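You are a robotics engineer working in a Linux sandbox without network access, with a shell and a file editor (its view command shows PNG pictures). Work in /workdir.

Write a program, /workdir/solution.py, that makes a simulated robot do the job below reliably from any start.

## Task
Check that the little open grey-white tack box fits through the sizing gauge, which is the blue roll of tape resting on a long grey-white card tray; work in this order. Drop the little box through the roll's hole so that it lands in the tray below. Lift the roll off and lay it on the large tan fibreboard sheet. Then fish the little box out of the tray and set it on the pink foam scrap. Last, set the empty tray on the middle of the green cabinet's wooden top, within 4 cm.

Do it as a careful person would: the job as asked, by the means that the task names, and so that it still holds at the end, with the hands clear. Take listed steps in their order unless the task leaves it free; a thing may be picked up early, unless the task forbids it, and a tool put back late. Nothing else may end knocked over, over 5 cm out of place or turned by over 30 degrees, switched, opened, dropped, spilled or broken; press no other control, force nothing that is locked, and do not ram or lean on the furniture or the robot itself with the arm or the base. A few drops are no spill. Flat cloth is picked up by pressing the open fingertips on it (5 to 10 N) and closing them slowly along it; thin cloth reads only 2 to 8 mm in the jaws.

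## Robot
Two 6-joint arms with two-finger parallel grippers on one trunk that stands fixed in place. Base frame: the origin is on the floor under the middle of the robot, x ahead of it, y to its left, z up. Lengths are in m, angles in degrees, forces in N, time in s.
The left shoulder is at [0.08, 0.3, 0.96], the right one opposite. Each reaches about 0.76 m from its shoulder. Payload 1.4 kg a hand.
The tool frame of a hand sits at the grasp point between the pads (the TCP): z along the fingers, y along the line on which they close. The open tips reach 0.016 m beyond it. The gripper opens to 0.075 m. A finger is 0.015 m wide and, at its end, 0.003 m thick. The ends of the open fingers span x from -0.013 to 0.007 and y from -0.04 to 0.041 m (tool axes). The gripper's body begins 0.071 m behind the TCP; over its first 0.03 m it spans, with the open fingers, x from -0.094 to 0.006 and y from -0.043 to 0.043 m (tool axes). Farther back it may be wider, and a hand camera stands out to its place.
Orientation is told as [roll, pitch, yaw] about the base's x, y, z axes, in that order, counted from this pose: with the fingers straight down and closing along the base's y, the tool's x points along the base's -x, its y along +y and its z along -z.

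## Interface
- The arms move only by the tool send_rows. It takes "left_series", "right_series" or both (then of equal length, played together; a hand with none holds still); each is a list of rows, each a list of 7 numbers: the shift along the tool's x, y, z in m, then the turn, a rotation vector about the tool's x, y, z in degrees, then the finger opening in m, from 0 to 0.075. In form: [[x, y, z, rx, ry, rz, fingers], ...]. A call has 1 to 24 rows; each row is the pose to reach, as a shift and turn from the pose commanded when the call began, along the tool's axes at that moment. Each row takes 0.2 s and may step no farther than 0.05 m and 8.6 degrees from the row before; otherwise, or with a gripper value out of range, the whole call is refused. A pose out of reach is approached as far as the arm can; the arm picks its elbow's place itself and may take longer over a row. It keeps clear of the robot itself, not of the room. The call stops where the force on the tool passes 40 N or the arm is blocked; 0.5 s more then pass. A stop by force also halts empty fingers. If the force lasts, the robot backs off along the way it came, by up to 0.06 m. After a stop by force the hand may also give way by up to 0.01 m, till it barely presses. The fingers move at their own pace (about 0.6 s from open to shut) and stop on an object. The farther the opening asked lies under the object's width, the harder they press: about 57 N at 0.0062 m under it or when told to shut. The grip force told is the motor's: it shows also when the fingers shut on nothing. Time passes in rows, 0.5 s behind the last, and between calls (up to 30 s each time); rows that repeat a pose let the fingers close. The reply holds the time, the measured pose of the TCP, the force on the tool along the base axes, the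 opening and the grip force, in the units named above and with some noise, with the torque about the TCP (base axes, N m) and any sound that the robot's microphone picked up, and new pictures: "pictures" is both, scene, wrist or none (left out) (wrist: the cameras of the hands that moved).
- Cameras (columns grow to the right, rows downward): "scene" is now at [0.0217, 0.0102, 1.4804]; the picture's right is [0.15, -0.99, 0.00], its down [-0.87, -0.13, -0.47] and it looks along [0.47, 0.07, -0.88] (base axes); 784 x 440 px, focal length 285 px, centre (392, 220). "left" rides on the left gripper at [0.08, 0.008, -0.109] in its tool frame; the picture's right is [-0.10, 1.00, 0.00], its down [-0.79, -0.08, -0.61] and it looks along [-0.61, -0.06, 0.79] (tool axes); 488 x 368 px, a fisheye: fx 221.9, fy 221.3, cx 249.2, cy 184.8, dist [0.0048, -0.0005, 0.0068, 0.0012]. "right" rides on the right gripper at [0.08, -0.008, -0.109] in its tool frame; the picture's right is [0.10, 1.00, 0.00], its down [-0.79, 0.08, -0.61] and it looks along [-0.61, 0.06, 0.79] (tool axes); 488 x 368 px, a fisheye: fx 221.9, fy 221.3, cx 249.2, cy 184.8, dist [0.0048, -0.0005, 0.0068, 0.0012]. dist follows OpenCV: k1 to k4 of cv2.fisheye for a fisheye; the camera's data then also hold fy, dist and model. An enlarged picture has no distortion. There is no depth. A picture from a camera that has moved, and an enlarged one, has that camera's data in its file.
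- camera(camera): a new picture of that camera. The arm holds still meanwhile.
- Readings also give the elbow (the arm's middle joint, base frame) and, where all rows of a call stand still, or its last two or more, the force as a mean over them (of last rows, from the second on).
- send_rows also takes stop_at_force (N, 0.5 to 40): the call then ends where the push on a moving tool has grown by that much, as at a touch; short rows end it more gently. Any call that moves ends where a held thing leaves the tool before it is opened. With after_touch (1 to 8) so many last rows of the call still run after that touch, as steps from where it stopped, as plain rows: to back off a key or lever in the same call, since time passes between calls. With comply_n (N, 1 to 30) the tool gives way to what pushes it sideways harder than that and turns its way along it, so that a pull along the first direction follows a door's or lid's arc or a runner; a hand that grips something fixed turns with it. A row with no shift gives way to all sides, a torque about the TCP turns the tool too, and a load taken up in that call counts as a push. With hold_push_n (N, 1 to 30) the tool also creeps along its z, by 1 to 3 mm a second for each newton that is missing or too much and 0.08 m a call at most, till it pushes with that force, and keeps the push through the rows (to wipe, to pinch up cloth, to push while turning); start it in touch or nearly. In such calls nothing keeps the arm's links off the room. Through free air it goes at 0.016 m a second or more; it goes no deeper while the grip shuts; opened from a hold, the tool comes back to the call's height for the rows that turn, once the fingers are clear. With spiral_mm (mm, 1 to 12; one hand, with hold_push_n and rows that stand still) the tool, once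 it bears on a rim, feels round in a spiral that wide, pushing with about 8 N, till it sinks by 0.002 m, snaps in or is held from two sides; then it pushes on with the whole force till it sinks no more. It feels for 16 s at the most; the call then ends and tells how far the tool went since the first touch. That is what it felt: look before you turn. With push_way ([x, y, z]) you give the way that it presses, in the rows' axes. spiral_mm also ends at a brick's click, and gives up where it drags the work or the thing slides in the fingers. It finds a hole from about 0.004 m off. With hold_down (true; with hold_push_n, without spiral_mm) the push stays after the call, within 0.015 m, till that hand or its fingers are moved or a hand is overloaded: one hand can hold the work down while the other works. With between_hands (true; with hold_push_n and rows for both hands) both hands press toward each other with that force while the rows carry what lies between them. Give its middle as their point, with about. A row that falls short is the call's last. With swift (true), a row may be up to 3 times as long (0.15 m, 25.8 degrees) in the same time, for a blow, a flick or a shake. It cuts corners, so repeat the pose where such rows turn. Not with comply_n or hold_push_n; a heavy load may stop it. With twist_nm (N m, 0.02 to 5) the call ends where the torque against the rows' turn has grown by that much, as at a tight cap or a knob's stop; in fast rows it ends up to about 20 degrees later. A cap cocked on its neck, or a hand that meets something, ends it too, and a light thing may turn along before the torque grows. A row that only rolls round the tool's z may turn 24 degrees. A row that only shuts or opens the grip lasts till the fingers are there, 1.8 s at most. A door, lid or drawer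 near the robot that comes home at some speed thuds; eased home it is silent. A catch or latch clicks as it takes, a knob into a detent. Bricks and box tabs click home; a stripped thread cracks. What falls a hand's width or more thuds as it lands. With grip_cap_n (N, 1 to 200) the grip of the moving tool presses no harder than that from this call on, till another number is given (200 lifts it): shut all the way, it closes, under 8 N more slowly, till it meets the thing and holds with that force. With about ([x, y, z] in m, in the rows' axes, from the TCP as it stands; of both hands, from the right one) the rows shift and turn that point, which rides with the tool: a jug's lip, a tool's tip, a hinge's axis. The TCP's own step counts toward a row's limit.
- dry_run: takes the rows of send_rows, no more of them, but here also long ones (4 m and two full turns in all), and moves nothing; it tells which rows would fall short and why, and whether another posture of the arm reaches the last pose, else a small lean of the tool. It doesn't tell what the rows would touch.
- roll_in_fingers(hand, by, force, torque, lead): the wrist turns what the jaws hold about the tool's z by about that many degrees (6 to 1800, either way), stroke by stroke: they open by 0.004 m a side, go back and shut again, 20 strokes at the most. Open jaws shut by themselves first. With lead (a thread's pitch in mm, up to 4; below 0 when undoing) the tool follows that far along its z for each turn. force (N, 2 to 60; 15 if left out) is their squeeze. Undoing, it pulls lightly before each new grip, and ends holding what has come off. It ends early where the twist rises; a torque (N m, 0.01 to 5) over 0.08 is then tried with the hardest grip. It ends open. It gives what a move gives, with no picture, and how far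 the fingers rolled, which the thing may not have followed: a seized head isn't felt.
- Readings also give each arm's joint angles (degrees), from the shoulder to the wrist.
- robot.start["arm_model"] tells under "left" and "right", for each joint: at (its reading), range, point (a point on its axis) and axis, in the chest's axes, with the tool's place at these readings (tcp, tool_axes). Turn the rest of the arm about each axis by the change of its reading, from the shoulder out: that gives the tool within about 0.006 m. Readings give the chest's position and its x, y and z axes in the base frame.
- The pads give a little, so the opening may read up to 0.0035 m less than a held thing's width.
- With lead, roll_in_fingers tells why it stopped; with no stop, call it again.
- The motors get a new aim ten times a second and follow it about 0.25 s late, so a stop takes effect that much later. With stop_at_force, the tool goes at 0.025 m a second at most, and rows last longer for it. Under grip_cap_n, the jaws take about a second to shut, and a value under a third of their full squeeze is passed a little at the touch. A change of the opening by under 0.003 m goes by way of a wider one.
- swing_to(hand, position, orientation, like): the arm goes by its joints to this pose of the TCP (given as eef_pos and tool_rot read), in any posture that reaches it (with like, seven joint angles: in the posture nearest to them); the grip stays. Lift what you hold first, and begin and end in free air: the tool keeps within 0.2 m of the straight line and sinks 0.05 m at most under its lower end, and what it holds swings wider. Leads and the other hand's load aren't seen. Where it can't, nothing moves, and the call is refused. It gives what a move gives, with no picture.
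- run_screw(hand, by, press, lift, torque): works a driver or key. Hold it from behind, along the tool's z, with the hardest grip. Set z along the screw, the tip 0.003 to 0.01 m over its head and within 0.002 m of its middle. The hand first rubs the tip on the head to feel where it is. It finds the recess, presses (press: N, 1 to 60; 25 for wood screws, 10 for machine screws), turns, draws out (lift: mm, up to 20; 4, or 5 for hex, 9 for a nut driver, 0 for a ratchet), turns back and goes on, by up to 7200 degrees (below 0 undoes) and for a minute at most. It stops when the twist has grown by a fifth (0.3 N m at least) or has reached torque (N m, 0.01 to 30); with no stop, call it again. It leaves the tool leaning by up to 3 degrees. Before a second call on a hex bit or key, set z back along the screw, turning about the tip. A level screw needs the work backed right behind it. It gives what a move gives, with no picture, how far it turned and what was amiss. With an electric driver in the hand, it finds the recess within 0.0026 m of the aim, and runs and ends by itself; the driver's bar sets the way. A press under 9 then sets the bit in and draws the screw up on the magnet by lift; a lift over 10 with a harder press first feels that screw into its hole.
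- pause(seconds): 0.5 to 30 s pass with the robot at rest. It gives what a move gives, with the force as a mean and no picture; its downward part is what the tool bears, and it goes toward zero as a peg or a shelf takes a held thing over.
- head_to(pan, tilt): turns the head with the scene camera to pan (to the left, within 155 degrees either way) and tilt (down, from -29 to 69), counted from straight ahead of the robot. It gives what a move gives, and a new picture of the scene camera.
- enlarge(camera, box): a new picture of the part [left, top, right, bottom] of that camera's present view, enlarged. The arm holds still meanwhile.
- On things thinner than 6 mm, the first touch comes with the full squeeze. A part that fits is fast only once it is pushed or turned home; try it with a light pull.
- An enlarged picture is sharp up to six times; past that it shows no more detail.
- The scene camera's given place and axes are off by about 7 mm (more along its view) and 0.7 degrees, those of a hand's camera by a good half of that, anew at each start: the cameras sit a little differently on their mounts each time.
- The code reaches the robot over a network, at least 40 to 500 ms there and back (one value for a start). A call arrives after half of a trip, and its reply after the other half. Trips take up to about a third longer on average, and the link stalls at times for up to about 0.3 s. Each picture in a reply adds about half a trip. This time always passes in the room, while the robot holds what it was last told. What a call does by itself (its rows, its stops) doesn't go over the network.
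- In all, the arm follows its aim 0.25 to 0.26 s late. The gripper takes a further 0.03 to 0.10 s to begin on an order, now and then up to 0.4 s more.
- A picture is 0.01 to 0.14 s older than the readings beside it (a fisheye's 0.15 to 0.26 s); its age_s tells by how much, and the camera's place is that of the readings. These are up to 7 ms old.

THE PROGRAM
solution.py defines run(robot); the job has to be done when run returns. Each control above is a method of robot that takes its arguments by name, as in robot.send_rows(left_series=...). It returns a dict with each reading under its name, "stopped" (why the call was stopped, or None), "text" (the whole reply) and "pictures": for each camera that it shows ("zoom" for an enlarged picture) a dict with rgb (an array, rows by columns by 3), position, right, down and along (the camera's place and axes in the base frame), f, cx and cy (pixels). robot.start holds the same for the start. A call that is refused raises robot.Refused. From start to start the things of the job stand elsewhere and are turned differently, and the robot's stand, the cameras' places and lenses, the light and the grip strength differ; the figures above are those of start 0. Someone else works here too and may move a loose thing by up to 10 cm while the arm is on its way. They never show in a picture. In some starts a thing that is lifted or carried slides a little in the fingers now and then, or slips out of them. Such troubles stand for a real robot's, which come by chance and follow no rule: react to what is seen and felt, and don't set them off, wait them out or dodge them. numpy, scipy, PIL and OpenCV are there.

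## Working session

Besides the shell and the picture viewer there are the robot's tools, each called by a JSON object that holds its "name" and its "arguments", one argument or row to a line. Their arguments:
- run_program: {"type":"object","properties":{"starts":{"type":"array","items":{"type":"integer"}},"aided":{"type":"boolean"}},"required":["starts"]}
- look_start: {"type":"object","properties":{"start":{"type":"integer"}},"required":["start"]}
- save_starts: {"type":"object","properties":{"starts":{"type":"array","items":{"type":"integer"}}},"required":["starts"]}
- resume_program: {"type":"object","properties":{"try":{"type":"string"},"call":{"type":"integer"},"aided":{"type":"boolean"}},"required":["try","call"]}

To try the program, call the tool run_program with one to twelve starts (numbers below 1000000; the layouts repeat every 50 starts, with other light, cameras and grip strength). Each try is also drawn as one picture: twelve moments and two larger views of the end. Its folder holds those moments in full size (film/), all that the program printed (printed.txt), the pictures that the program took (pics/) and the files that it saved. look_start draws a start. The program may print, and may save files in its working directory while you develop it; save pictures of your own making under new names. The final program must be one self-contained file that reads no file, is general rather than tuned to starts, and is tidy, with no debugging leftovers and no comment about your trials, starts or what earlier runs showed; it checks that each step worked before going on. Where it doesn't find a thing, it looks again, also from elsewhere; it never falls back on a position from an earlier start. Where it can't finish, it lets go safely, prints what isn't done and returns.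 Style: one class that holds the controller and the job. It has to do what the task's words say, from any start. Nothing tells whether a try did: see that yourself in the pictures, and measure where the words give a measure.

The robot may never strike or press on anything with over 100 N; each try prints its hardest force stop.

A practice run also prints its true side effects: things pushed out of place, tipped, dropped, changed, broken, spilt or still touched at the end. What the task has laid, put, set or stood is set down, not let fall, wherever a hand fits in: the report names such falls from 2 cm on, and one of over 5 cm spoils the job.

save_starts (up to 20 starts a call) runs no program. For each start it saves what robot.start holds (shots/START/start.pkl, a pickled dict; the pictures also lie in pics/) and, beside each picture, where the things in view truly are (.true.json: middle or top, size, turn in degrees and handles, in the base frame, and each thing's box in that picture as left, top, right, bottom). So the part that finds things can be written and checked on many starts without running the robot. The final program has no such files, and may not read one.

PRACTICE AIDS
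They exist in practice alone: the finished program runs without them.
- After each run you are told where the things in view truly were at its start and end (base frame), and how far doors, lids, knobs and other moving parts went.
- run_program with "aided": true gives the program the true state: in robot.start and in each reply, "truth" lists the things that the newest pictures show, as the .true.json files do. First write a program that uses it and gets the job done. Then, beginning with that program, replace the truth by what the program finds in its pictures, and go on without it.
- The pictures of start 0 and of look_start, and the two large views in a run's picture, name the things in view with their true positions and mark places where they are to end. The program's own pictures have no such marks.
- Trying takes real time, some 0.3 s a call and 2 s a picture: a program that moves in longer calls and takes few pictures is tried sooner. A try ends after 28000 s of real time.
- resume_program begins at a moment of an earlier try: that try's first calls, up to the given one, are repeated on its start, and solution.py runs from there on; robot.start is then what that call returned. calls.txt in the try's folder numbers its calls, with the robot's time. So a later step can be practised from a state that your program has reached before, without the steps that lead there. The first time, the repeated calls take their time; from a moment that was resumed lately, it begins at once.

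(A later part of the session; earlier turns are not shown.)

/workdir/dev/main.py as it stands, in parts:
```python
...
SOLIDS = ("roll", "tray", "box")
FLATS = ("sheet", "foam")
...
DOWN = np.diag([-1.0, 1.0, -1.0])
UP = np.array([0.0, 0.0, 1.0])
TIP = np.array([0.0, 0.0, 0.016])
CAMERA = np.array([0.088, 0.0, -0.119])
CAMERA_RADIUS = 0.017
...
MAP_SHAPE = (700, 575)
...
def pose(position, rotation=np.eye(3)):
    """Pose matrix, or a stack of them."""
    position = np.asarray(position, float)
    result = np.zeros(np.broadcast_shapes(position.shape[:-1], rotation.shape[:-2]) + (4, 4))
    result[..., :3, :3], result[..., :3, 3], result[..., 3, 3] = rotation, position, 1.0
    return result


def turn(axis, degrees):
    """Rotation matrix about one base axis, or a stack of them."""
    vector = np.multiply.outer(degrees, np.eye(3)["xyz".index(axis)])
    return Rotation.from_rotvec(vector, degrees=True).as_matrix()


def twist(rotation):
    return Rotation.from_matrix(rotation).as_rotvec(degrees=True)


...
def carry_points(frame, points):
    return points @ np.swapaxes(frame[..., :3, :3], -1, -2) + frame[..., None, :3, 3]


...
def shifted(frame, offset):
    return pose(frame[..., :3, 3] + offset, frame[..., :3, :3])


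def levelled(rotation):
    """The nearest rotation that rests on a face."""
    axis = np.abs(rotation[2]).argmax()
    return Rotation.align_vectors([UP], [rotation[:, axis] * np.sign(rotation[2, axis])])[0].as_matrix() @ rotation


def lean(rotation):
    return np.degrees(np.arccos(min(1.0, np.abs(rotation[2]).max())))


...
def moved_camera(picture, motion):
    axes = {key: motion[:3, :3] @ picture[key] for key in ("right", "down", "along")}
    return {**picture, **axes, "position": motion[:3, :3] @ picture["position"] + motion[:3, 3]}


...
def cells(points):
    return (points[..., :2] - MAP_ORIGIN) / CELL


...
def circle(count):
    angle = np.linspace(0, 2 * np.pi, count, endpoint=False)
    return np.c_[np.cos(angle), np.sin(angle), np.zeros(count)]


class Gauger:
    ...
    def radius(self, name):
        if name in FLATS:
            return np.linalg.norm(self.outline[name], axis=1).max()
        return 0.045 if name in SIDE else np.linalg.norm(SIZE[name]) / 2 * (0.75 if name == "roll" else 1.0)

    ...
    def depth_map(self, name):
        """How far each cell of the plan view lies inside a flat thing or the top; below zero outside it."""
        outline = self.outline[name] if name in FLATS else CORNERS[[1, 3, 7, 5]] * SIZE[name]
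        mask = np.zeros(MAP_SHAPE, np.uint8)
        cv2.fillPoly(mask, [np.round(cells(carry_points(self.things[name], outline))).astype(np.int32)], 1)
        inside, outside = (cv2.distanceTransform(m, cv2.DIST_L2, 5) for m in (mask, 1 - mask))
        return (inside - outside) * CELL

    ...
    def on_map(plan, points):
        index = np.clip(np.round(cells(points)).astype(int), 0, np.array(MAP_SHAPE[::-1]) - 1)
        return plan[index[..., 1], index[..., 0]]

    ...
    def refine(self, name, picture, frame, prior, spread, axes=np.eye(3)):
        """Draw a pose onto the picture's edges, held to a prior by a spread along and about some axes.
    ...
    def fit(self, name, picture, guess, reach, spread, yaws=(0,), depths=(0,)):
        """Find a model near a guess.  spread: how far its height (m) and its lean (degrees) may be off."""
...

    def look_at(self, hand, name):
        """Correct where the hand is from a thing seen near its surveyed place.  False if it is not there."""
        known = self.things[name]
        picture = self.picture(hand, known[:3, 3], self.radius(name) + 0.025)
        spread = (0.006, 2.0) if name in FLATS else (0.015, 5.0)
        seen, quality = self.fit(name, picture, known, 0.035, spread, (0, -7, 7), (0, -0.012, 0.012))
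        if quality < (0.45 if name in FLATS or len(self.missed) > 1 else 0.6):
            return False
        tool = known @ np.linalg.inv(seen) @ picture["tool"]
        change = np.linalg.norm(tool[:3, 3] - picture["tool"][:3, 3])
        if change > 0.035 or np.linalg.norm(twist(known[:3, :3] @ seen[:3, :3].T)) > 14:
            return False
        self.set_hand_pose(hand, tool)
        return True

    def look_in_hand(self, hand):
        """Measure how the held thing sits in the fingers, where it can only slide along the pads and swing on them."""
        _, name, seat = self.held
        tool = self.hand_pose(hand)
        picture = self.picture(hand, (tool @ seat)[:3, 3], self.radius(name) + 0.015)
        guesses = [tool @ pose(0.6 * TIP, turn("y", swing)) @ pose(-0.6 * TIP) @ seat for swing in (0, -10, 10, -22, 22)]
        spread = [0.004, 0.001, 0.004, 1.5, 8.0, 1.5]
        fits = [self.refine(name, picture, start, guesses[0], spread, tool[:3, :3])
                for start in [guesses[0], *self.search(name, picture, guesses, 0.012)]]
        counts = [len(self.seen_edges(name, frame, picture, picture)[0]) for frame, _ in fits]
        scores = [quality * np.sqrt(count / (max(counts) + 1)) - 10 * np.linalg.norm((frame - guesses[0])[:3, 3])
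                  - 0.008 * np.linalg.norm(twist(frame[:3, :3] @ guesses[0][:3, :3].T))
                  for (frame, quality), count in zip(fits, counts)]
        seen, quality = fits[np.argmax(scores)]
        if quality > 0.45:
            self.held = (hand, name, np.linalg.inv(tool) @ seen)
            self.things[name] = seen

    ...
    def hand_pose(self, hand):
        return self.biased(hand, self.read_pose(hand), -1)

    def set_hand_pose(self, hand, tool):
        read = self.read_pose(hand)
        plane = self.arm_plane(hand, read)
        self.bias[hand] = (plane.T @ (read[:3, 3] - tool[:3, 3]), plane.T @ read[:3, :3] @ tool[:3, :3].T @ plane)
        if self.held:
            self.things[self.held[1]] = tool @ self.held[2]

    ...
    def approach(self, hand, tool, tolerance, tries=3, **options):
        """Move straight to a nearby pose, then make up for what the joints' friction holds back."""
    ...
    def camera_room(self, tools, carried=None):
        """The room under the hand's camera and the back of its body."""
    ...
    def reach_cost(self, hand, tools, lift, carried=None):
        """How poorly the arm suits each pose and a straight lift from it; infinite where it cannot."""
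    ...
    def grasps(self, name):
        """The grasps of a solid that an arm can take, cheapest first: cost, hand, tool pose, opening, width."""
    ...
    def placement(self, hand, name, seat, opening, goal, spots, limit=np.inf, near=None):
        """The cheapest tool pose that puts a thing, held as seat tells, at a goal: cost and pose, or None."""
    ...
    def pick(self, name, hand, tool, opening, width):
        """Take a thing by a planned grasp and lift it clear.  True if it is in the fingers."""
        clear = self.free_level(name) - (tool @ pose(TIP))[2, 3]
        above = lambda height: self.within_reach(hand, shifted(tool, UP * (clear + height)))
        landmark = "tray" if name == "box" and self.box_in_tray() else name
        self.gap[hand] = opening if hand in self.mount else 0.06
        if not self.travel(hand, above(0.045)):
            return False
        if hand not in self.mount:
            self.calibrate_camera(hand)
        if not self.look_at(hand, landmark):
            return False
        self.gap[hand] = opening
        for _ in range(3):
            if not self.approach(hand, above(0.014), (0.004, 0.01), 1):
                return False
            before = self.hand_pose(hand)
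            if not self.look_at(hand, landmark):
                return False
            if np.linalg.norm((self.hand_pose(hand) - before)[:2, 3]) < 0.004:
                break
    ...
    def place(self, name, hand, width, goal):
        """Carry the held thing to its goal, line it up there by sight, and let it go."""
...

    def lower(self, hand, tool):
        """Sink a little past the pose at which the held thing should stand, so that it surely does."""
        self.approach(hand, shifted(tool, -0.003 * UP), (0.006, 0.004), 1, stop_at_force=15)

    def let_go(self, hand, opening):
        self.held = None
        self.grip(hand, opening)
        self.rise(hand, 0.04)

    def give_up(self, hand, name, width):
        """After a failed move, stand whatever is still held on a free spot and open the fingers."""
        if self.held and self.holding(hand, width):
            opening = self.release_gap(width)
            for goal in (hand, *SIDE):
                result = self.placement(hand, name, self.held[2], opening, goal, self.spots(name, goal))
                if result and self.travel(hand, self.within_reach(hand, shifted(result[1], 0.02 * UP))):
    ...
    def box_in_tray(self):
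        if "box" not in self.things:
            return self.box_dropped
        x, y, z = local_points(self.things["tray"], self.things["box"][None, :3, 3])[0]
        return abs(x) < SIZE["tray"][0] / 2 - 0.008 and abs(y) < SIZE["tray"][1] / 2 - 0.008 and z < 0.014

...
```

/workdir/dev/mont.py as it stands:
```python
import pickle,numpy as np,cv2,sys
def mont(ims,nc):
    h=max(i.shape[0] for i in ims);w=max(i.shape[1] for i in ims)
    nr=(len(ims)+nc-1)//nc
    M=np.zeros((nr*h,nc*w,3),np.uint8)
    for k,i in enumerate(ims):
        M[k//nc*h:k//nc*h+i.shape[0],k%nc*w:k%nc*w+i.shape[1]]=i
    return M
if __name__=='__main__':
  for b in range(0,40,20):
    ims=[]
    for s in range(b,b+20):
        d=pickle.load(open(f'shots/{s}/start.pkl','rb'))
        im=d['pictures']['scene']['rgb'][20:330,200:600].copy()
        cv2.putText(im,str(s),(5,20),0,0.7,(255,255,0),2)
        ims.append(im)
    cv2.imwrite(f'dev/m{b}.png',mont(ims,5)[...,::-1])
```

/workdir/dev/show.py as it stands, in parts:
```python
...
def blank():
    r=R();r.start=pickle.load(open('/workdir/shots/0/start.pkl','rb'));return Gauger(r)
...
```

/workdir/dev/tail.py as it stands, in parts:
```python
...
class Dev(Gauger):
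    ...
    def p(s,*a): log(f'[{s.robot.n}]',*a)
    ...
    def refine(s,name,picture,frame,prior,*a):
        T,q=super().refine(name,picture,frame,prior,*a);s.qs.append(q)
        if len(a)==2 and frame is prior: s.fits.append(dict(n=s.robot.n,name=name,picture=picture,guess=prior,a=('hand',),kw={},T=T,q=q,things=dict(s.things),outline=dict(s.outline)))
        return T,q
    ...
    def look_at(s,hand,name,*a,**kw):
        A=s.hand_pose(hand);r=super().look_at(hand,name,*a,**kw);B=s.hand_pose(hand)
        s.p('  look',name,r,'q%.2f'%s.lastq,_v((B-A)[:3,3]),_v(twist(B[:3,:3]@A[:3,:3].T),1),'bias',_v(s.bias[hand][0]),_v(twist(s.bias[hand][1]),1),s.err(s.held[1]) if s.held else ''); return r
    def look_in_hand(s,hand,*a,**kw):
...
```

```bash
cd /workdir/dev; python - <<'EOF'
s=open('main.py').read()
def rep(a,b,n=1):
    global s
    assert s.count(a)==n,(s.count(a),a)
    s=s.replace(a,b)
def cut(a,b,new=''):
    global s
    i=s.index(a);j=s.index(b,i);s=s[:i]+new+s[j:]
cut('    def look_at(self','    def look_in_hand','''    def look_at(self, hand, name):
        """Correct where the hand is from a thing seen near its surveyed place.  False if it is not there.

        The tray stands in for a box that lies in it.  After failed attempts, the look is wider and less strict.
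        """
        landmark = "tray" if name == "box" and self.box_in_tray() else name
        known, reach, strict = self.things[landmark], 0.055 if self.missed else 0.035, len(self.missed) < 2
        picture = self.picture(hand, known[:3, 3], self.radius(landmark) + reach - 0.01)
        spread = (0.006, 2.0) if name in FLATS else (0.015, 5.0)
        seen, quality = self.fit(landmark, picture, known, reach, spread, (0, -7, 7), (0, -0.012, 0.012))
        fix = known @ np.linalg.inv(seen)
        tool = fix @ picture["tool"]
        if (quality < (0.6 if strict and name in SOLIDS else 0.45) or np.linalg.norm(twist(fix[:3, :3])) > 14
                or np.linalg.norm((tool - picture["tool"])[:3, 3]) > reach):
            return False
        self.set_hand_pose(hand, tool)
        if landmark == name or not strict:
            return True
        picture, box = {**moved_camera(picture, fix), "tool": tool}, self.things[name]
        return self.refine(name, picture, box, box, [0.003, 0.003, 0.001, 1.0, 1.0, 3.0])[1] > 0.33

''')
rep('''        landmark = "tray" if name == "box" and self.box_in_tray() else name
        self.gap[hand] = opening if''','''        reachable = lambda: np.isfinite(self.reach_cost(hand, tool[None], clear - 0.01)[0])
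        self.gap[hand] = opening if''')
rep('''        if not self.look_at(hand, landmark):
            return False
        self.gap''','''        if not (self.look_at(hand, name) and reachable()):
            return False
        self.gap''')
rep('''            if not self.look_at(hand, landmark):
''','''            if not (self.look_at(hand, name) and reachable()):
''')
cut('    def lower(self','    def let_go','''    def lower(self, hand, tool):
        """Sink past the pose at which the held thing touches down, till it has swung level on the pads and stands."""
        _, name, seat = self.held
        frame, pivot = tool @ seat, (tool @ pose(PIVOT))[:3, 3]
        points = carry_points(frame, self.shell[name])
        level = pivot[2] + ((points - pivot) @ (levelled(frame[:3, :3]) @ frame[:3, :3].T)[2]).min()
        fingers = (tool @ pose(TIP))[2, 3] - 0.007 * abs(tool[2, 0]) - 0.002
        sink = min(min(level, fingers) - points[:, 2].min(), self.camera_room(tool[None], name)[0] - 0.006)
        goal = shifted(tool, -UP * (max(sink, 0.0) + 0.003))
        for _ in range(2):
            arrived = self.approach(hand, goal, (0.006, 0.004), 1, stop_at_force=15)
            if arrived or self.hand_pose(hand)[2, 3] < goal[2, 3] + 0.006:
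                break

''')
rep('''pose(0.6 * TIP, turn("y", swing)) @ pose(-0.6 * TIP) @ seat''','''pose(PIVOT, turn("y", swing)) @ pose(-PIVOT) @ seat''')
rep('''CAMERA = np.array([0.088''','''PIVOT = 0.6 * TIP
CAMERA = np.array([0.088''')
open('main.py','w').write(s)
t=open('tail.py').read()
t=t.replace("""s.p('  look',name,r,'q%.2f'%s.lastq,""","""s.p('  look',name,r,'q%.2f'%s.lastq,'b%.2f'%s.qs[-1] if name=='box' and s.box_in_tray() else '',""")
t=t.replace("if len(a)==2 and frame is prior:","if len(a)==2 and frame is prior and s.held:")
open('tail.py','w').write(t)
EOF
./mk; cd ..; python -c "import solution"; rm -f log.txt
```

```text
(no output)
```

{"name": "run_program", "arguments": {
  "starts": [78,80,81,82,83,85,87,89,117,120,127,107],
  "aided": true
}}

```text
start 78: the program ran to its end; ended at 295 s after 204 calls; force stops 0; side effects: none; picture: runs/012_start78/film.png
truly, at the start (base frame, m): small tack box middle [0.439, -0.177, 0.878], turned -43.0 degrees; white card tray middle [0.507, -0.059, 0.885], turned -135.0 degrees; masking tape middle [0.507, -0.059, 0.912], turned -135.0 degrees; tan fibreboard sheet middle [0.465, 0.184, 0.871], turned -80.0 degrees; pink foam offcut middle [0.678, -0.123, 0.871], turned 92.0 degrees; green cabinet worktop top [0.607, 0.041, 0.87], turned -45.0 degrees; top green cabinet drawer middle [0.56, -0.006, 0.744], slid to 0.0 (shut 0.0, open 0.445); second green cabinet drawer middle [0.56, -0.006, 0.609], slid to 0.0 (shut 0.0, open 0.445)
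truly, at the end (base frame, m): small tack box middle [0.673, -0.123, 0.88], turned 112.0 degrees; white card tray middle [0.614, 0.041, 0.885], turned 172.0 degrees; masking tape middle [0.449, 0.187, 0.884], turned -70.0 degrees; tan fibreboard sheet middle [0.465, 0.184, 0.871], turned -80.0 degrees; pink foam offcut middle [0.682, -0.124, 0.871], turned 92.0 degrees; green cabinet worktop top [0.607, 0.041, 0.87], turned -45.0 degrees
truly, parts that move: top green cabinet drawer slides from 0 (shut) to 445 (open) mm: 0 at the start, 0 to 0 on the way, 0 at the end; second green cabinet drawer slides from 0 (shut) to 445 (open) mm: 0 at the start, 0 to 0 on the way, 0 at the end; third green cabinet drawer slides from 0 (shut) to 445 (open) mm: 0 at the start, 0 to 0 on the way, 0 at the end
GIVE UP 19 ('right', 'box')
Done: the box passed the gauge, and roll, box and tray are in their places.

start 80: the program ran to its end; ended at 246 s after 191 calls; force stops 0; side effects: none; picture: runs/012_start80/film.png
truly, at the start (base frame, m): small tack box middle [0.43, -0.099, 0.878], turned 62.0 degrees; white card tray middle [0.549, -0.016, 0.885], turned -135.0 degrees; masking tape middle [0.549, -0.016, 0.912], turned -135.0 degrees; tan fibreboard sheet middle [0.501, 0.193, 0.871], turned 46.0 degrees; pink foam offcut middle [0.655, -0.125, 0.871], turned -104.0 degrees; green cabinet worktop top [0.607, 0.041, 0.87], turned -45.0 degrees; top green cabinet drawer middle [0.56, -0.006, 0.744], slid to 0.0 (shut 0.0, open 0.445); second green cabinet drawer middle [0.56, -0.006, 0.609], slid to 0.0 (shut 0.0, open 0.445)
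truly, at the end (base frame, m): small tack box middle [0.66, -0.129, 0.88], turned 29.0 degrees; white card tray middle [0.607, 0.043, 0.885], turned -121.0 degrees; masking tape middle [0.505, 0.18, 0.884], turned -69.0 degrees; tan fibreboard sheet middle [0.501, 0.193, 0.871], turned 46.0 degrees; pink foam offcut middle [0.657, -0.125, 0.871], turned -103.0 degrees; green cabinet worktop top [0.607, 0.041, 0.87], turned -45.0 degrees
truly, parts that move: top green cabinet drawer slides from 0 (shut) to 445 (open) mm: 0 at the start, 0 to 0 on the way, 0 at the end; second green cabinet drawer slides from 0 (shut) to 445 (open) mm: 0 at the start, 0 to 0 on the way, 0 at the end; third green cabinet drawer slides from 0 (shut) to 445 (open) mm: 0 at the start, 0 to 0 on the way, 0 at the end
Done: the box passed the gauge, and roll, box and tray are in their places.

start 81: the program ran to its end; ended at 230 s after 197 calls; force stops 0; side effects: none; picture: runs/012_start81/film.png
truly, at the start (base frame, m): small tack box middle [0.394, -0.078, 0.878], turned -168.0 degrees; white card tray middle [0.559, -0.064, 0.885], turned -135.0 degrees; masking tape middle [0.559, -0.064, 0.912], turned -135.0 degrees; tan fibreboard sheet middle [0.443, 0.164, 0.871], turned -27.0 degrees; pink foam offcut middle [0.654, -0.159, 0.871], turned 158.0 degrees; green cabinet worktop top [0.607, 0.041, 0.87], turned -45.0 degrees; top green cabinet drawer middle [0.56, -0.006, 0.744], slid to 0.0 (shut 0.0, open 0.445); second green cabinet drawer middle [0.56, -0.006, 0.609], slid to 0.0 (shut 0.0, open 0.445)
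truly, at the end (base frame, m): small tack box middle [0.656, -0.166, 0.88], turned -51.0 degrees; white card tray middle [0.608, 0.041, 0.885], turned -179.0 degrees; masking tape middle [0.433, 0.155, 0.884], turned -107.0 degrees; tan fibreboard sheet middle [0.443, 0.164, 0.871], turned -27.0 degrees; pink foam offcut middle [0.659, -0.16, 0.871], turned 158.0 degrees; green cabinet worktop top [0.607, 0.041, 0.87], turned -45.0 degrees
truly, parts that move: top green cabinet drawer slides from 0 (shut) to 445 (open) mm: 0 at the start, 0 to 0 on the way, 0 at the end; second green cabinet drawer slides from 0 (shut) to 445 (open) mm: 0 at the start, 0 to 0 on the way, 0 at the end; third green cabinet drawer slides from 0 (shut) to 445 (open) mm: 0 at the start, 0 to 0 on the way, 0 at the end
Done: the box passed the gauge, and roll, box and tray are in their places.

start 82: the program ran to its end; ended at 250 s after 210 calls; force stops 0; side effects: none; picture: runs/012_start82/film.png
truly, at the start (base frame, m): small tack box middle [0.361, 0.069, 0.878], turned 126.0 degrees; white card tray middle [0.583, 0.017, 0.885], turned -135.0 degrees; masking tape middle [0.583, 0.017, 0.912], turned -135.0 degrees; tan fibreboard sheet middle [0.451, 0.19, 0.871], turned -43.0 degrees; pink foam offcut middle [0.631, -0.16, 0.871], turned 115.0 degrees; green cabinet worktop top [0.677, 0.112, 0.87], turned -45.0 degrees; top green cabinet drawer middle [0.631, 0.065, 0.744], slid to 0.0 (shut 0.0, open 0.445)
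truly, at the end (base frame, m): small tack box middle [0.627, -0.155, 0.88], turned -10.0 degrees; white card tray middle [0.684, 0.113, 0.885], turned -158.0 degrees; masking tape middle [0.443, 0.18, 0.884], turned -20.0 degrees; tan fibreboard sheet middle [0.451, 0.19, 0.871], turned -43.0 degrees; pink foam offcut middle [0.631, -0.16, 0.871], turned 115.0 degrees; green cabinet worktop top [0.677, 0.112, 0.87], turned -45.0 degrees
truly, parts that move: top green cabinet drawer slides from 0 (shut) to 445 (open) mm: 0 at the start, 0 to 0 on the way, 0 at the end; second green cabinet drawer slides from 0 (shut) to 445 (open) mm: 0 at the start, 0 to 0 on the way, 0 at the end; third green cabinet drawer slides from 0 (shut) to 445 (open) mm: 0 at the start, 0 to 0 on the way, 0 at the end
GIVE UP 18 ('right', 'box')
Done: the box passed the gauge, and roll, box and tray are in their places.

start 83: the program ran to its end; ended at 264 s after 183 calls; force stops 0; side effects: none; picture: runs/012_start83/film.png
truly, at the start (base frame, m): small tack box middle [0.401, -0.074, 0.878], turned 68.0 degrees; white card tray middle [0.507, -0.012, 0.885], turned -135.0 degrees; masking tape middle [0.507, -0.012, 0.912], turned -135.0 degrees; tan fibreboard sheet middle [0.357, 0.114, 0.871], turned -132.0 degrees; pink foam offcut middle [0.502, -0.174, 0.871], turned 136.0 degrees; green cabinet worktop top [0.607, 0.041, 0.87], turned -45.0 degrees; top green cabinet drawer middle [0.56, -0.006, 0.744], slid to 0.0 (shut 0.0, open 0.445); second green cabinet drawer middle [0.56, -0.006, 0.609], slid to 0.0 (shut 0.0, open 0.445)
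truly, at the end (base frame, m): small tack box middle [0.486, -0.168, 0.88], turned 50.0 degrees; white card tray middle [0.608, 0.043, 0.885], turned -170.0 degrees; masking tape middle [0.355, 0.124, 0.884], turned -112.0 degrees; tan fibreboard sheet middle [0.357, 0.114, 0.871], turned -132.0 degrees; pink foam offcut middle [0.502, -0.174, 0.871], turned 136.0 degrees; green cabinet worktop top [0.607, 0.041, 0.87], turned -45.0 degrees
truly, parts that move: top green cabinet drawer slides from 0 (shut) to 445 (open) mm: 0 at the start, 0 to 0 on the way, 0 at the end; second green cabinet drawer slides from 0 (shut) to 445 (open) mm: 0 at the start, 0 to 0 on the way, 0 at the end; third green cabinet drawer slides from 0 (shut) to 445 (open) mm: 0 at the start, 0 to 0 on the way, 0 at the end
Done: the box passed the gauge, and roll, box and tray are in their places.

start 85: the program ran to its end; ended at 220 s after 198 calls; force stops 0; side effects: none; picture: runs/012_start85/film.png
truly, at the start (base frame, m): small tack box middle [0.403, -0.083, 0.878], turned 78.0 degrees; white card tray middle [0.494, 0.001, 0.885], turned -135.0 degrees; masking tape middle [0.494, 0.001, 0.912], turned -135.0 degrees; tan fibreboard sheet middle [0.394, 0.124, 0.871], turned -131.0 degrees; pink foam offcut middle [0.649, -0.093, 0.871], turned 87.0 degrees; green cabinet worktop top [0.607, 0.041, 0.87], turned -45.0 degrees; top green cabinet drawer middle [0.56, -0.006, 0.744], slid to 0.0 (shut 0.0, open 0.445); second green cabinet drawer middle [0.56, -0.006, 0.609], slid to 0.0 (shut 0.0, open 0.445)
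truly, at the end (base frame, m): small tack box middle [0.642, -0.093, 0.88], turned 31.0 degrees; white card tray middle [0.609, 0.034, 0.885], turned -159.0 degrees; masking tape middle [0.386, 0.138, 0.884], turned -128.0 degrees; tan fibreboard sheet middle [0.394, 0.124, 0.871], turned -131.0 degrees; pink foam offcut middle [0.649, -0.094, 0.871], turned 87.0 degrees; green cabinet worktop top [0.607, 0.041, 0.87], turned -45.0 degrees
truly, parts that move: top green cabinet drawer slides from 0 (shut) to 445 (open) mm: 0 at the start, 0 to 0 on the way, 0 at the end; second green cabinet drawer slides from 0 (shut) to 445 (open) mm: 0 at the start, 0 to 0 on the way, 0 at the end; third green cabinet drawer slides from 0 (shut) to 445 (open) mm: 0 at the start, 0 to 0 on the way, 0 at the end
GIVE UP 64 ('right', 'roll')
Done: the box passed the gauge, and roll, box and tray are in their places.

start 87: the program ran to its end; ended at 201 s after 177 calls; force stops 0; side effects: none; picture: runs/012_start87/film.png
truly, at the start (base frame, m): small tack box middle [0.361, -0.07, 0.878], turned -35.0 degrees; white card tray middle [0.507, -0.012, 0.885], turned -135.0 degrees; masking tape middle [0.507, -0.012, 0.912], turned -135.0 degrees; tan fibreboard sheet middle [0.394, 0.152, 0.871], turned 55.0 degrees; pink foam offcut middle [0.598, -0.242, 0.871], turned 44.0 degrees; green cabinet worktop top [0.607, 0.041, 0.87], turned -45.0 degrees; top green cabinet drawer middle [0.56, -0.006, 0.744], slid to 0.0 (shut 0.0, open 0.445); second green cabinet drawer middle [0.56, -0.006, 0.609], slid to 0.0 (shut 0.0, open 0.445)
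truly, at the end (base frame, m): small tack box middle [0.6, -0.234, 0.88], turned 50.0 degrees; white card tray middle [0.611, 0.037, 0.885], turned -170.0 degrees; masking tape middle [0.399, 0.139, 0.884], turned -106.0 degrees; tan fibreboard sheet middle [0.394, 0.152, 0.871], turned 55.0 degrees; pink foam offcut middle [0.598, -0.242, 0.871], turned 44.0 degrees; green cabinet worktop top [0.607, 0.041, 0.87], turned -45.0 degrees
truly, parts that move: top green cabinet drawer slides from 0 (shut) to 445 (open) mm: 0 at the start, 0 to 0 on the way, 0 at the end; second green cabinet drawer slides from 0 (shut) to 445 (open) mm: 0 at the start, 0 to 0 on the way, 0 at the end; third green cabinet drawer slides from 0 (shut) to 445 (open) mm: 0 at the start, 0 to 0 on the way, 0 at the end
Done: the box passed the gauge, and roll, box and tray are in their places.

start 89: the program ran to its end; ended at 458 s after 399 calls; force stops 0; side effects: none; picture: runs/012_start89/film.png
truly, at the start (base frame, m): small tack box middle [0.509, -0.007, 0.878], turned -157.0 degrees; white card tray middle [0.65, -0.159, 0.885], turned -180.0 degrees; masking tape middle [0.65, -0.159, 0.912], turned 180.0 degrees; tan fibreboard sheet middle [0.758, 0.022, 0.871], turned 14.0 degrees; pink foam offcut middle [0.684, -0.387, 0.871], turned 12.0 degrees; top green cabinet drawer middle [0.692, -0.2, 0.744], slid to 0.0 (shut 0.0, open 0.445); second green cabinet drawer middle [0.692, -0.2, 0.609], slid to 0.0 (shut 0.0, open 0.445)
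truly, at the end (base frame, m): small tack box middle [0.649, -0.162, 0.882], turned -179.0 degrees; white card tray middle [0.65, -0.159, 0.885], turned -180.0 degrees; masking tape middle [0.564, -0.018, 0.882], turned -104.0 degrees; tan fibreboard sheet middle [0.758, 0.022, 0.871], turned 14.0 degrees; pink foam offcut middle [0.684, -0.387, 0.871], turned 12.0 degrees; green cabinet worktop top [0.758, -0.2, 0.87], turned -90.0 degrees
truly, parts that move: top green cabinet drawer slides from 0 (shut) to 445 (open) mm: 0 at the start, 0 to 0 on the way, 0 at the end; second green cabinet drawer slides from 0 (shut) to 445 (open) mm: 0 at the start, 0 to 0 on the way, 0 at the end; third green cabinet drawer slides from 0 (shut) to 445 (open) mm: 0 at the start, 0 to 0 on the way, 0 at the end
Not done: lay the roll on the fibreboard sheet; set the box on the foam scrap; set the tray on the middle of the top.

start 117: the program ran to its end; ended at 232 s after 210 calls; force stops 0; side effects: none; picture: runs/012_start117/film.png
truly, at the start (base frame, m): small tack box middle [0.537, -0.175, 0.878], turned 86.0 degrees; white card tray middle [0.585, -0.052, 0.885], turned -135.0 degrees; masking tape middle [0.585, -0.052, 0.912], turned -135.0 degrees; tan fibreboard sheet middle [0.522, 0.143, 0.871], turned 137.0 degrees; pink foam offcut middle [0.706, -0.125, 0.871], turned -59.0 degrees; green cabinet worktop top [0.642, 0.006, 0.87], turned -45.0 degrees; top green cabinet drawer middle [0.595, -0.041, 0.744], slid to 0.0 (shut 0.0, open 0.445); second green cabinet drawer middle [0.595, -0.041, 0.609], slid to 0.0 (shut 0.0, open 0.445)
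truly, at the end (base frame, m): small tack box middle [0.707, -0.139, 0.88], turned 6.0 degrees; white card tray middle [0.643, 0.008, 0.885], turned -120.0 degrees; masking tape middle [0.533, 0.145, 0.884], turned -138.0 degrees; tan fibreboard sheet middle [0.522, 0.143, 0.871], turned 137.0 degrees; pink foam offcut middle [0.709, -0.124, 0.871], turned -60.0 degrees; green cabinet worktop top [0.642, 0.006, 0.87], turned -45.0 degrees
truly, parts that move: top green cabinet drawer slides from 0 (shut) to 445 (open) mm: 0 at the start, 0 to 0 on the way, 0 at the end; second green cabinet drawer slides from 0 (shut) to 445 (open) mm: 0 at the start, 0 to 0 on the way, 0 at the end; third green cabinet drawer slides from 0 (shut) to 445 (open) mm: 0 at the start, 0 to 0 on the way, 0 at the end
Done: the box passed the gauge, and roll, box and tray are in their places.

start 120: the program ran to its end; ended at 225 s after 199 calls; force stops 0; side effects: none; picture: runs/012_start120/film.png
truly, at the start (base frame, m): small tack box middle [0.4, -0.007, 0.878], turned 110.0 degrees; white card tray middle [0.538, -0.043, 0.885], turned -135.0 degrees; masking tape middle [0.538, -0.043, 0.912], turned -135.0 degrees; tan fibreboard sheet middle [0.457, 0.126, 0.871], turned 147.0 degrees; pink foam offcut middle [0.675, -0.242, 0.871], turned 84.0 degrees; green cabinet worktop top [0.642, 0.006, 0.87], turned -45.0 degrees; top green cabinet drawer middle [0.595, -0.041, 0.744], slid to 0.0 (shut 0.0, open 0.445); second green cabinet drawer middle [0.595, -0.041, 0.609], slid to 0.0 (shut 0.0, open 0.445)
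truly, at the end (base frame, m): small tack box middle [0.671, -0.241, 0.88], turned -90.0 degrees; white card tray middle [0.648, 0.008, 0.885], turned 180.0 degrees; masking tape middle [0.469, 0.13, 0.884], turned -115.0 degrees; tan fibreboard sheet middle [0.457, 0.126, 0.871], turned 147.0 degrees; pink foam offcut middle [0.677, -0.242, 0.871], turned 84.0 degrees; green cabinet worktop top [0.642, 0.006, 0.87], turned -45.0 degrees
truly, parts that move: top green cabinet drawer slides from 0 (shut) to 445 (open) mm: 0 at the start, 0 to 0 on the way, 0 at the end; second green cabinet drawer slides from 0 (shut) to 445 (open) mm: 0 at the start, 0 to 0 on the way, 0 at the end; third green cabinet drawer slides from 0 (shut) to 445 (open) mm: 0 at the start, 0 to 0 on the way, 0 at the end
GIVE UP 17 ('right', 'box')
Done: the box passed the gauge, and roll, box and tray are in their places.

start 127: the program ran to its end; ended at 229 s after 220 calls; force stops 0; side effects: none; picture: runs/012_start127/film.png
truly, at the start (base frame, m): small tack box middle [0.426, -0.017, 0.878], turned -92.0 degrees; white card tray middle [0.623, -0.057, 0.885], turned -135.0 degrees; masking tape middle [0.623, -0.057, 0.912], turned -135.0 degrees; tan fibreboard sheet middle [0.499, 0.113, 0.871], turned 137.0 degrees; pink foam offcut middle [0.625, -0.224, 0.871], turned -122.0 degrees; green cabinet worktop top [0.677, 0.041, 0.87], turned -45.0 degrees; top green cabinet drawer middle [0.631, -0.006, 0.744], slid to 0.0 (shut 0.0, open 0.445)
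truly, at the end (base frame, m): small tack box middle [0.628, -0.229, 0.88], turned -180.0 degrees; white card tray middle [0.679, 0.039, 0.886], turned -159.0 degrees; masking tape middle [0.607, 0.148, 0.884], turned -102.0 degrees; tan fibreboard sheet middle [0.589, 0.145, 0.871], turned 138.0 degrees; pink foam offcut middle [0.626, -0.225, 0.871], turned -122.0 degrees; green cabinet worktop top [0.677, 0.041, 0.87], turned -45.0 degrees
truly, parts that move: top green cabinet drawer slides from 0 (shut) to 445 (open) mm: 0 at the start, 0 to 0 on the way, 0 at the end; second green cabinet drawer slides from 0 (shut) to 445 (open) mm: 0 at the start, 0 to 0 on the way, 0 at the end; third green cabinet drawer slides from 0 (shut) to 445 (open) mm: 0 at the start, 0 to 0 on the way, 0 at the end
GIVE UP 79 ('left', 'roll')
Done: the box passed the gauge, and roll, box and tray are in their places.

start 107: the program ran to its end; ended at 251 s after 231 calls; force stops 0; side effects: none; picture: runs/012_start107/film.png
truly, at the start (base frame, m): small tack box middle [0.435, 0.103, 0.878], turned 31.0 degrees; white card tray middle [0.652, 0.055, 0.885], turned -135.0 degrees; masking tape middle [0.652, 0.055, 0.912], turned -135.0 degrees; tan fibreboard sheet middle [0.573, 0.238, 0.871], turned -119.0 degrees; pink foam offcut middle [0.77, -0.159, 0.871], turned 123.0 degrees; green cabinet worktop top [0.748, 0.112, 0.87], turned -45.0 degrees; top green cabinet drawer middle [0.701, 0.065, 0.744], slid to 0.0 (shut 0.0, open 0.445)
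truly, at the end (base frame, m): small tack box middle [0.733, -0.15, 0.88], turned 11.0 degrees; white card tray middle [0.748, 0.1, 0.885], turned -131.0 degrees; masking tape middle [0.564, 0.252, 0.884], turned -151.0 degrees; tan fibreboard sheet middle [0.573, 0.238, 0.871], turned -120.0 degrees; pink foam offcut middle [0.771, -0.16, 0.871], turned 124.0 degrees; green cabinet worktop top [0.748, 0.112, 0.87], turned -45.0 degrees
truly, parts that move: top green cabinet drawer slides from 0 (shut) to 445 (open) mm: 0 at the start, 0 to 0 on the way, 0 at the end; second green cabinet drawer slides from 0 (shut) to 445 (open) mm: 0 at the start, 0 to 0 on the way, 0 at the end; third green cabinet drawer slides from 0 (shut) to 445 (open) mm: 0 at the start, 0 to 0 on the way, 0 at the end
Done: the box passed the gauge, and roll, box and tray are in their places.
```

```bash
cd /workdir; python dev/rep.py 012 170; grep -a "survey\|plan" runs/012_start89/log.txt | cut -c1-330 | head -8
```

```text
012_start78 box>roll:r t26 w36 | box>roll:r t22 w36 | roll>sheet:l t34 w16 | box>foam:r t42 w50 | tray>top:r t34 w3
   [19] look box False q0.33 [0.0 0.0 0.0] [0.0 0.0 0.0] bias [0.6 7.7 3.7] [-0.6 -4.3 3.2] 
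   [19] GIVE UP ('right', 'box')
   [60] letgo box ERR[0.5 4.4 -0.8]t3 ([0.508, -0.059, 0.912], [0.902, 0.921], 45.0)
   [132] look foam True q0.89 [-5.5 14.0 -14.3] [1.1 3.1 -1.7] bias [2.5 -1.9 19.7] [-2.1 -6.6 4.5]
012_start80 box>roll:r t38 w36 | roll>sheet:l t38 w16 | box>foam:r t38 w36 | tray>top:r t38 w3
   [48] letgo box ERR[14.8 3.3 -0.0]t2 ([0.55, -0.016, 0.911], [0.902, 0.919], 45.0)
   [138] STOP stopped in row 2 (right hand): the force on the tool changed by as much as was asked; the commanded pose now lies on the row's line, as far along as the tool g
   [139] appr False (0.671 -0.126 0.891 h30 s0 t42) miss [1.7 -0.3 3.3] calls 2 F [8.1 2.3 1.6]
012_start81 box>roll:r t34 w36 | roll>sheet:r t34 w16 | box>foam:r t50 w50 | tray>top:r t34 w3
   [179] STOP stopped in row 2 (right hand): the force on the tool changed by as much as was asked; the commanded pose now lies on the row's line, as far along as the tool g
   [180] appr False (0.578 0.011 0.899 h-0 s12 t34) miss [0.2 -1.0 6.2] calls 2 F [-4.7 -2.4 -1.6]
   [181] STOP stopped in row 1 (right hand): the force on the tool changed by as much as was asked; the commanded pose now lies on the row's line, as far along as the tool g
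   [182] appr False (0.578 0.011 0.899 h-0 s12 t34) miss [0.2 -0.6 5.9] calls 2 F [-1.4 -1.3 -0.4]
012_start82 box>roll:r t46 w36 | box>roll:l t42 w50 | roll>sheet:l t42 w16 | box>foam:r t38 w36 | tray>top:l t38 w3
   [18] look box False q0.39 [0.0 0.0 0.0] [0.0 0.0 0.0] bias [0.0 0.0 0.0] [0.0 0.0 0.0] 
   [18] GIVE UP ('right', 'box')
   [109] look box True q0.75 b0.81 [-7.9 -21.3 -12.7] [-3.0 2.3 0.3] bias [17.6 14.4 12.7] [1.4 -3.5 -0.3] 
   [138] inhand True q0.67 [6.4 1.2 -3.5] [-0.7 -1.5 -0.2] gap 0.0346 ERR[0.6 -4.3 0.1]t2
012_start83 box>roll:r t30 w36 | roll>sheet:r t26 w16 | box>foam:l t38 w50 | tray>top:l t30 w3
012_start85 box>roll:r t30 w36 | roll>sheet:r t22 w16 | roll>sheet:l t26 w16 | box>foam:r t34 w2 | tray>top:l t30 w3
   [64] GIVE UP ('right', 'roll')
012_start87 box>roll:r t30 w36 | roll>sheet:r t26 w16 | box>foam:r t22 w2 | tray>top:l t30 w3
012_start89 box>roll:r t42 w36 | roll>left:r t42 w16 | roll>left:l t34 w16 | roll>right:r t34 w16 | roll>right:r t34 w16 | roll>right:r t34 w16 | roll>right:r t34 w16 | roll>left:r t34 w16 | roll>right:r t34 w16
   [18] look box True q0.89 [-9.4 -15.7 -7.0] [0.3 3.1 -2.0] bias [16.5 8.0 7.0] [-1.9 -2.4 2.0] 
   [67] survey True 9 roll(0.640 -0.167 0.912 y-0 t0)ERR[-10.3 -8.3 0.5]t0 tray(0.640 -0.166 0.885 y1 t0)ERR[-9.9 -6.8 0.0]t0 box(0.678 -0.163 0.888 y84 t11)ERR[28.6 -1.4 5.
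   [100] appr True (0.569 -0.049 0.890 h20 s-0 t38) miss [5.4 2.1 4.6] calls 4 F [6.5 3.0 1.7]
   [116] look roll True q0.89 [-15.3 -7.1 -0.1] [3.9 -0.2 -0.0] bias [10.4 13.3 0.1] [-3.6 -1.7 0.0] 
   [127] appr True (0.557 0.044 0.893 h-0 s0 t34) miss [1.5 -0.8 4.4] calls 6 F [-4.0 1.5 -2.6]
   [136] appr True (0.551 0.042 0.922 h-0 s-0 t34) miss [2.2 -0.6 13.2] calls 4 F [-6.0 4.8 -3.2]
   [279] appr True (0.521 0.008 0.922 h45 s-0 t34) miss [2.7 1.3 12.1] calls 4 F [-5.6 -4.6 -0.5]
   [369] appr True (0.556 -0.049 0.893 h-0 s-0 t34) miss [1.7 1.4 4.1] calls 6 F [-1.7 -0.5 -1.3]
012_start107 box>roll:l t46 w50 | roll>sheet:l t50 w16 | box>right:l t46 w50 | box>foam:r t46 w36 | tray>top:l t46 w3
   [40] appr True (0.642 0.068 0.957 h-45 s0 t50) miss [0.9 -0.1 17.5] calls 4 F [-12.2 3.6 -3.0]
   [63] survey True 6 roll(0.645 0.064 0.912 y-0 t0)ERR[-6.7 7.9 0.5]t0 tray(0.645 0.063 0.885 y45 t0)ERR[-7.4 8.4 0.0]t0 box(0.643 0.077 0.882 y135 t0)ERR[-7.5 17.6 0.0]t0 
012_start117 box>roll:r t42 w36 | roll>sheet:r t46 w16 | box>foam:r t46 w2 | tray>top:r t38 w3
   [52] letgo box ERR[2.0 0.0 0.2]t4 ([0.584, -0.052, 0.908], [0.898, 0.918], 44.0)
   [145] appr True (0.712 -0.153 0.892 h10 s0 t50) miss [6.2 2.4 6.0] calls 4 F [6.5 3.0 4.0]
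012_start120 box>roll:r t34 w36 | box>roll:r t34 w2 | roll>sheet:r t34 w16 | box>foam:r t38 w2 | tray>top:r t38 w3
   [17] look box False q0.26 [0.0 0.0 0.0] [0.0 0.0 0.0] bias [0.0 0.0 0.0] [0.0 0.0 0.0] 
   [17] GIVE UP ('right', 'box')
   [66] letgo box ERR[-0.4 -1.0 2.5]t3 ([0.54, -0.041, 0.912], [0.902, 0.921], -135.0)
   [186] appr True (0.621 -0.026 0.891 h-0 s11 t42) miss [3.7 0.8 9.7] calls 4 F [4.1 2.0 3.9]
012_start127 box>roll:r t46 w36 | roll>sheet:l t50 w16 | roll>sheet:l t50 w16 | box>foam:r t38 w2 | tray>top:l t42 w3
   [78] STOP stopped in row 3 (left hand): the held thing left the tool; the commanded pose is now the measured one
   [79] GIVE UP ('left', 'roll')
   [80] letgo roll ERR[7.2 4.4 49.8]t0 ([0.614, -0.064, 0.912], [0.9, 0.925], -137.0)
   [107] inhand True q0.75 [5.0 2.0 -10.0] [0.4 -1.8 -0.5] gap 0.0187 ERR[-2.4 -0.7 0.6]t1
[14] survey True 14 top(0.748 -0.208 0.850 y90 t0) roll(0.640 -0.167 0.912 y-0 t0)ERR[-10.3 -8.3 0.5]t0 tray(0.640 -0.166 0.885 y1 t0)ERR[-9.9 -6.8 0.0]t0 box(0.499 -0.015 0.878 y23 t0)ERR[-9.8 -8.0 0.0]t0 sheet(0.743 0.000 0.872 y0 t0) foam(0.676 -0.390 0.872 y0 t0)
[14] plan box roll ('right', '(0.500 -0.014 0.889 h23 s0 t42)', 0.066, 0.036, 'roll') 0.1s
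[67] survey True 9 top(0.748 -0.208 0.850 y90 t0) roll(0.640 -0.167 0.912 y-0 t0)ERR[-10.3 -8.3 0.5]t0 tray(0.640 -0.166 0.885 y1 t0)ERR[-9.9 -6.8 0.0]t0 box(0.678 -0.163 0.888 y84 t11)ERR[28.6 -1.4 5.7]t0 sheet(0.743 0.000 0.872 y0 t0) foam(0.676 -0.389 0.872 y0 t0)
[67] plan roll sheet ('right', '(0.636 -0.215 0.922 h-0 s0 t42)', 0.046, 0.0165, 'left') 0.7s
[112] survey True 7 top(0.748 -0.208 0.850 y90 t0) roll(0.560 -0.003 0.882 y-0 t0)ERR[-9.7 -8.3 0.5]t0 tray(0.639 -0.167 0.885 y-0 t0)ERR[-10.9 -7.6 0.0]t0 box(0.639 -0.170 0.882 y1 t0)ERR[-10.1 -7.5 0.0]t0 sheet(0.742 0.000 0.872 y0 t0) foam(0.676 -0.390 0.872 y0 t0)
[112] plan roll sheet ('left', '(0.557 0.044 0.893 h-0 s0 t34)', 0.046, 0.0165, 'left') 2.3s
[155] survey True 7 top(0.748 -0.208 0.850 y90 t0) roll(0.562 -0.003 0.882 y-0 t0)ERR[-9.5 -9.2 0.5]t0 tray(0.639 -0.167 0.885 y-0 t0)ERR[-10.9 -7.6 0.0]t0 box(0.639 -0.170 0.882 y1 t0)ERR[-10.2 -7.5 0.0]t0 sheet(0.742 -0.000 0.872 y0 t0) foam(0.676 -0.390 0.872 y0 t0)
[155] plan roll sheet ('right', '(0.558 -0.051 0.893 h-0 s-0 t34)', 0.046, 0.0165, 'right') 1.9s
```

View /workdir/runs/012_start89/film.png

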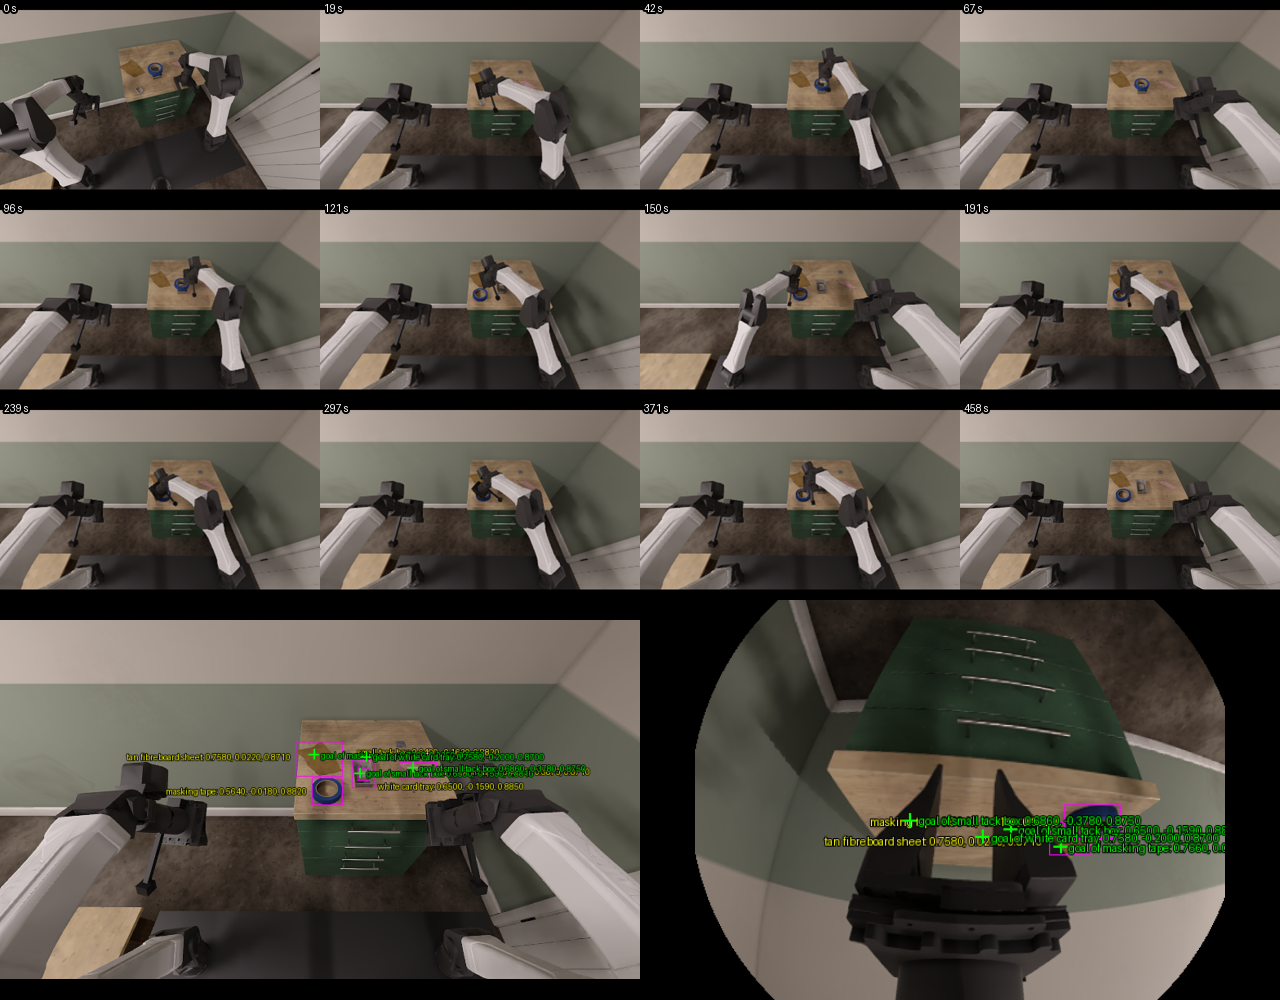

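```bash
cd /workdir/dev; cat > t17.py <<'EOF'
from show import *
import main,time
np.set_printoptions(precision=3,suppress=True,linewidth=200)
g=blank()
print([ (j['range']) for j in g.robot.start['arm_model']['left']['joints']] if 'joints' in g.robot.start['arm_model']['left'] else g.robot.start['arm_model']['left'])
F=pickle.load(open('../runs/012_start89/fits.pkl','rb'))
f=next(f for f in F if f['n']>112 and 'tool' in f['picture'])
g.things=dict(f['things']);g.outline=f['outline']
D=g.depth_map('sheet');print('max depth',D.max())
r=np.linalg.norm(g.floor_plan[...,:2]-[.06,.3],axis=2)
for R_ in np.arange(.66,.78,.01): print('%.2f depth %.3f'%(R_,D[r<R_].max()))
im=np.full(MAP_SHAPE+(3,),255,np.uint8);im[g.depth_map('top')>0]=(170,200,220);im[D>0]=(40,110,160);im[g.depth_map('foam')>0]=(200,150,255)
for R_ in (.68,.70,.72,.74): im[abs(r-R_)<.001]=0
for n in SOLIDS:
    for p in cells(carry_points(g.things[n],g.shell[n])): cv2.circle(im,(int(p[0]),int(p[1])),0,(255,0,0))
cv2.imwrite('a.png',cv2.resize(np.ascontiguousarray(im[80:450,150:500].transpose(1,0,2)[::-1,::-1]),None,fx=2,fy=2))
for top in (53,59,65,71):
    main.TILTS=np.arange(-30.,top,4.) if top==53 else np.r_[np.arange(-30.,47,4),np.arange(48.,top,2)]
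    t=time.time();best=[]
    P=g.floor_plan[::3,::3].reshape(-1,3);P=P[g.on_map(D,P)>0.005];sp=(P,(D.max()-g.on_map(D,P))*300,np.zeros(MAP_SHAPE));lim=100
    for cost,hand,tool,opening,width in g.grasps('roll')[::-1]:
        if hand!='left' or np.degrees(np.arccos(-tool[2,2]))<40: continue
        seat=np.linalg.inv(tool)@g.things['roll'];res=g.placement(hand,'roll',seat,.032,'sheet',sp,lim-cost)
        if res: lim=res[0]+cost;best=(tool,res[1],res[1]@seat)
    tool,T,W=best;print(top,'pick tilt',np.degrees(np.arccos(-tool[2,2])).round(),'place',Rotation.from_matrix(T[:3,:3]@DOWN).as_euler('ZXY',degrees=True).round(),'roll',W[:3,3],'lean',lean(W[:3,:3]).round(),'depth',g.on_map(D,W[:3,3]),'reach',np.linalg.norm(W[:2,3]-[.06,.3]).round(3),'cam',g.camera_room(T[None],'roll'),time.time()-t)
EOF
python t17.py
```

```text
{'at': [-0.27, 26.69, 0.0, 93.11, 60.07, 90.06, -0.35], 'range': [[-148.0, 173.0], [-88.0, 118.0], [0.0, 0.0], [2.0, 175.0], [-88.0, 88.0], [2.0, 178.0], [-118.0, 118.0]], 'point': [[0.06, 0.3, -0.0409], [0.08, 0.3001, 0.0], [0.08, 0.3001, 0.0], [0.1986, 0.3006, 0.2359], [0.441, 0.3018, 0.1662], [0.4807, 0.302, 0.0923], [0.4412, 0.3018, 0.0569]], 'axis': [[0.0, 0.0, -1.0], [-0.0047, 1.0, 0.0], [0.0, 0.0, 0.0], [-0.0047, 1.0, 0.0], [-0.0047, 1.0, 0.0], [1.0, 0.0047, 0.0023], [-0.0023, -0.001, 1.0]], 'slides': [False, False, False, False, False, False, False], 'tcp': [0.3975, 0.302, -0.0742], 'tool_axes': [[-1.0, 0.0014, -0.0023], [0.0014, 1.0, 0.001], [0.0023, 0.001, -1.0]]}
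max depth 0.06271939
0.66 depth 0.006
0.67 depth 0.015
0.68 depth 0.024
0.69 depth 0.032
0.70 depth 0.040
0.71 depth 0.048
0.72 depth 0.056
0.73 depth 0.060
0.74 depth 0.063
0.75 depth 0.063
0.76 depth 0.063
0.77 depth 0.063
53 pick tilt 46.0 place [-10.   0. -50.] roll [ 0.67  -0.004  0.888] lean 4.0 depth 0.023993798 reach 0.682 cam [0.019] 5.948915243148804
59 pick tilt 42.0 place [-10.   0. -56.] roll [ 0.688 -0.016  0.898] lean 14.0 depth 0.042344194 reach 0.703 cam [0.013] 12.155658721923828
65 pick tilt 42.0 place [-10.   0. -56.] roll [ 0.688 -0.016  0.898] lean 14.0 depth 0.042344194 reach 0.703 cam [0.013] 14.691108703613281
71 pick tilt 42.0 place [-10.   0. -56.] roll [ 0.688 -0.016  0.898] lean 14.0 depth 0.042344194 reach 0.703 cam [0.013] 17.817133903503418
```

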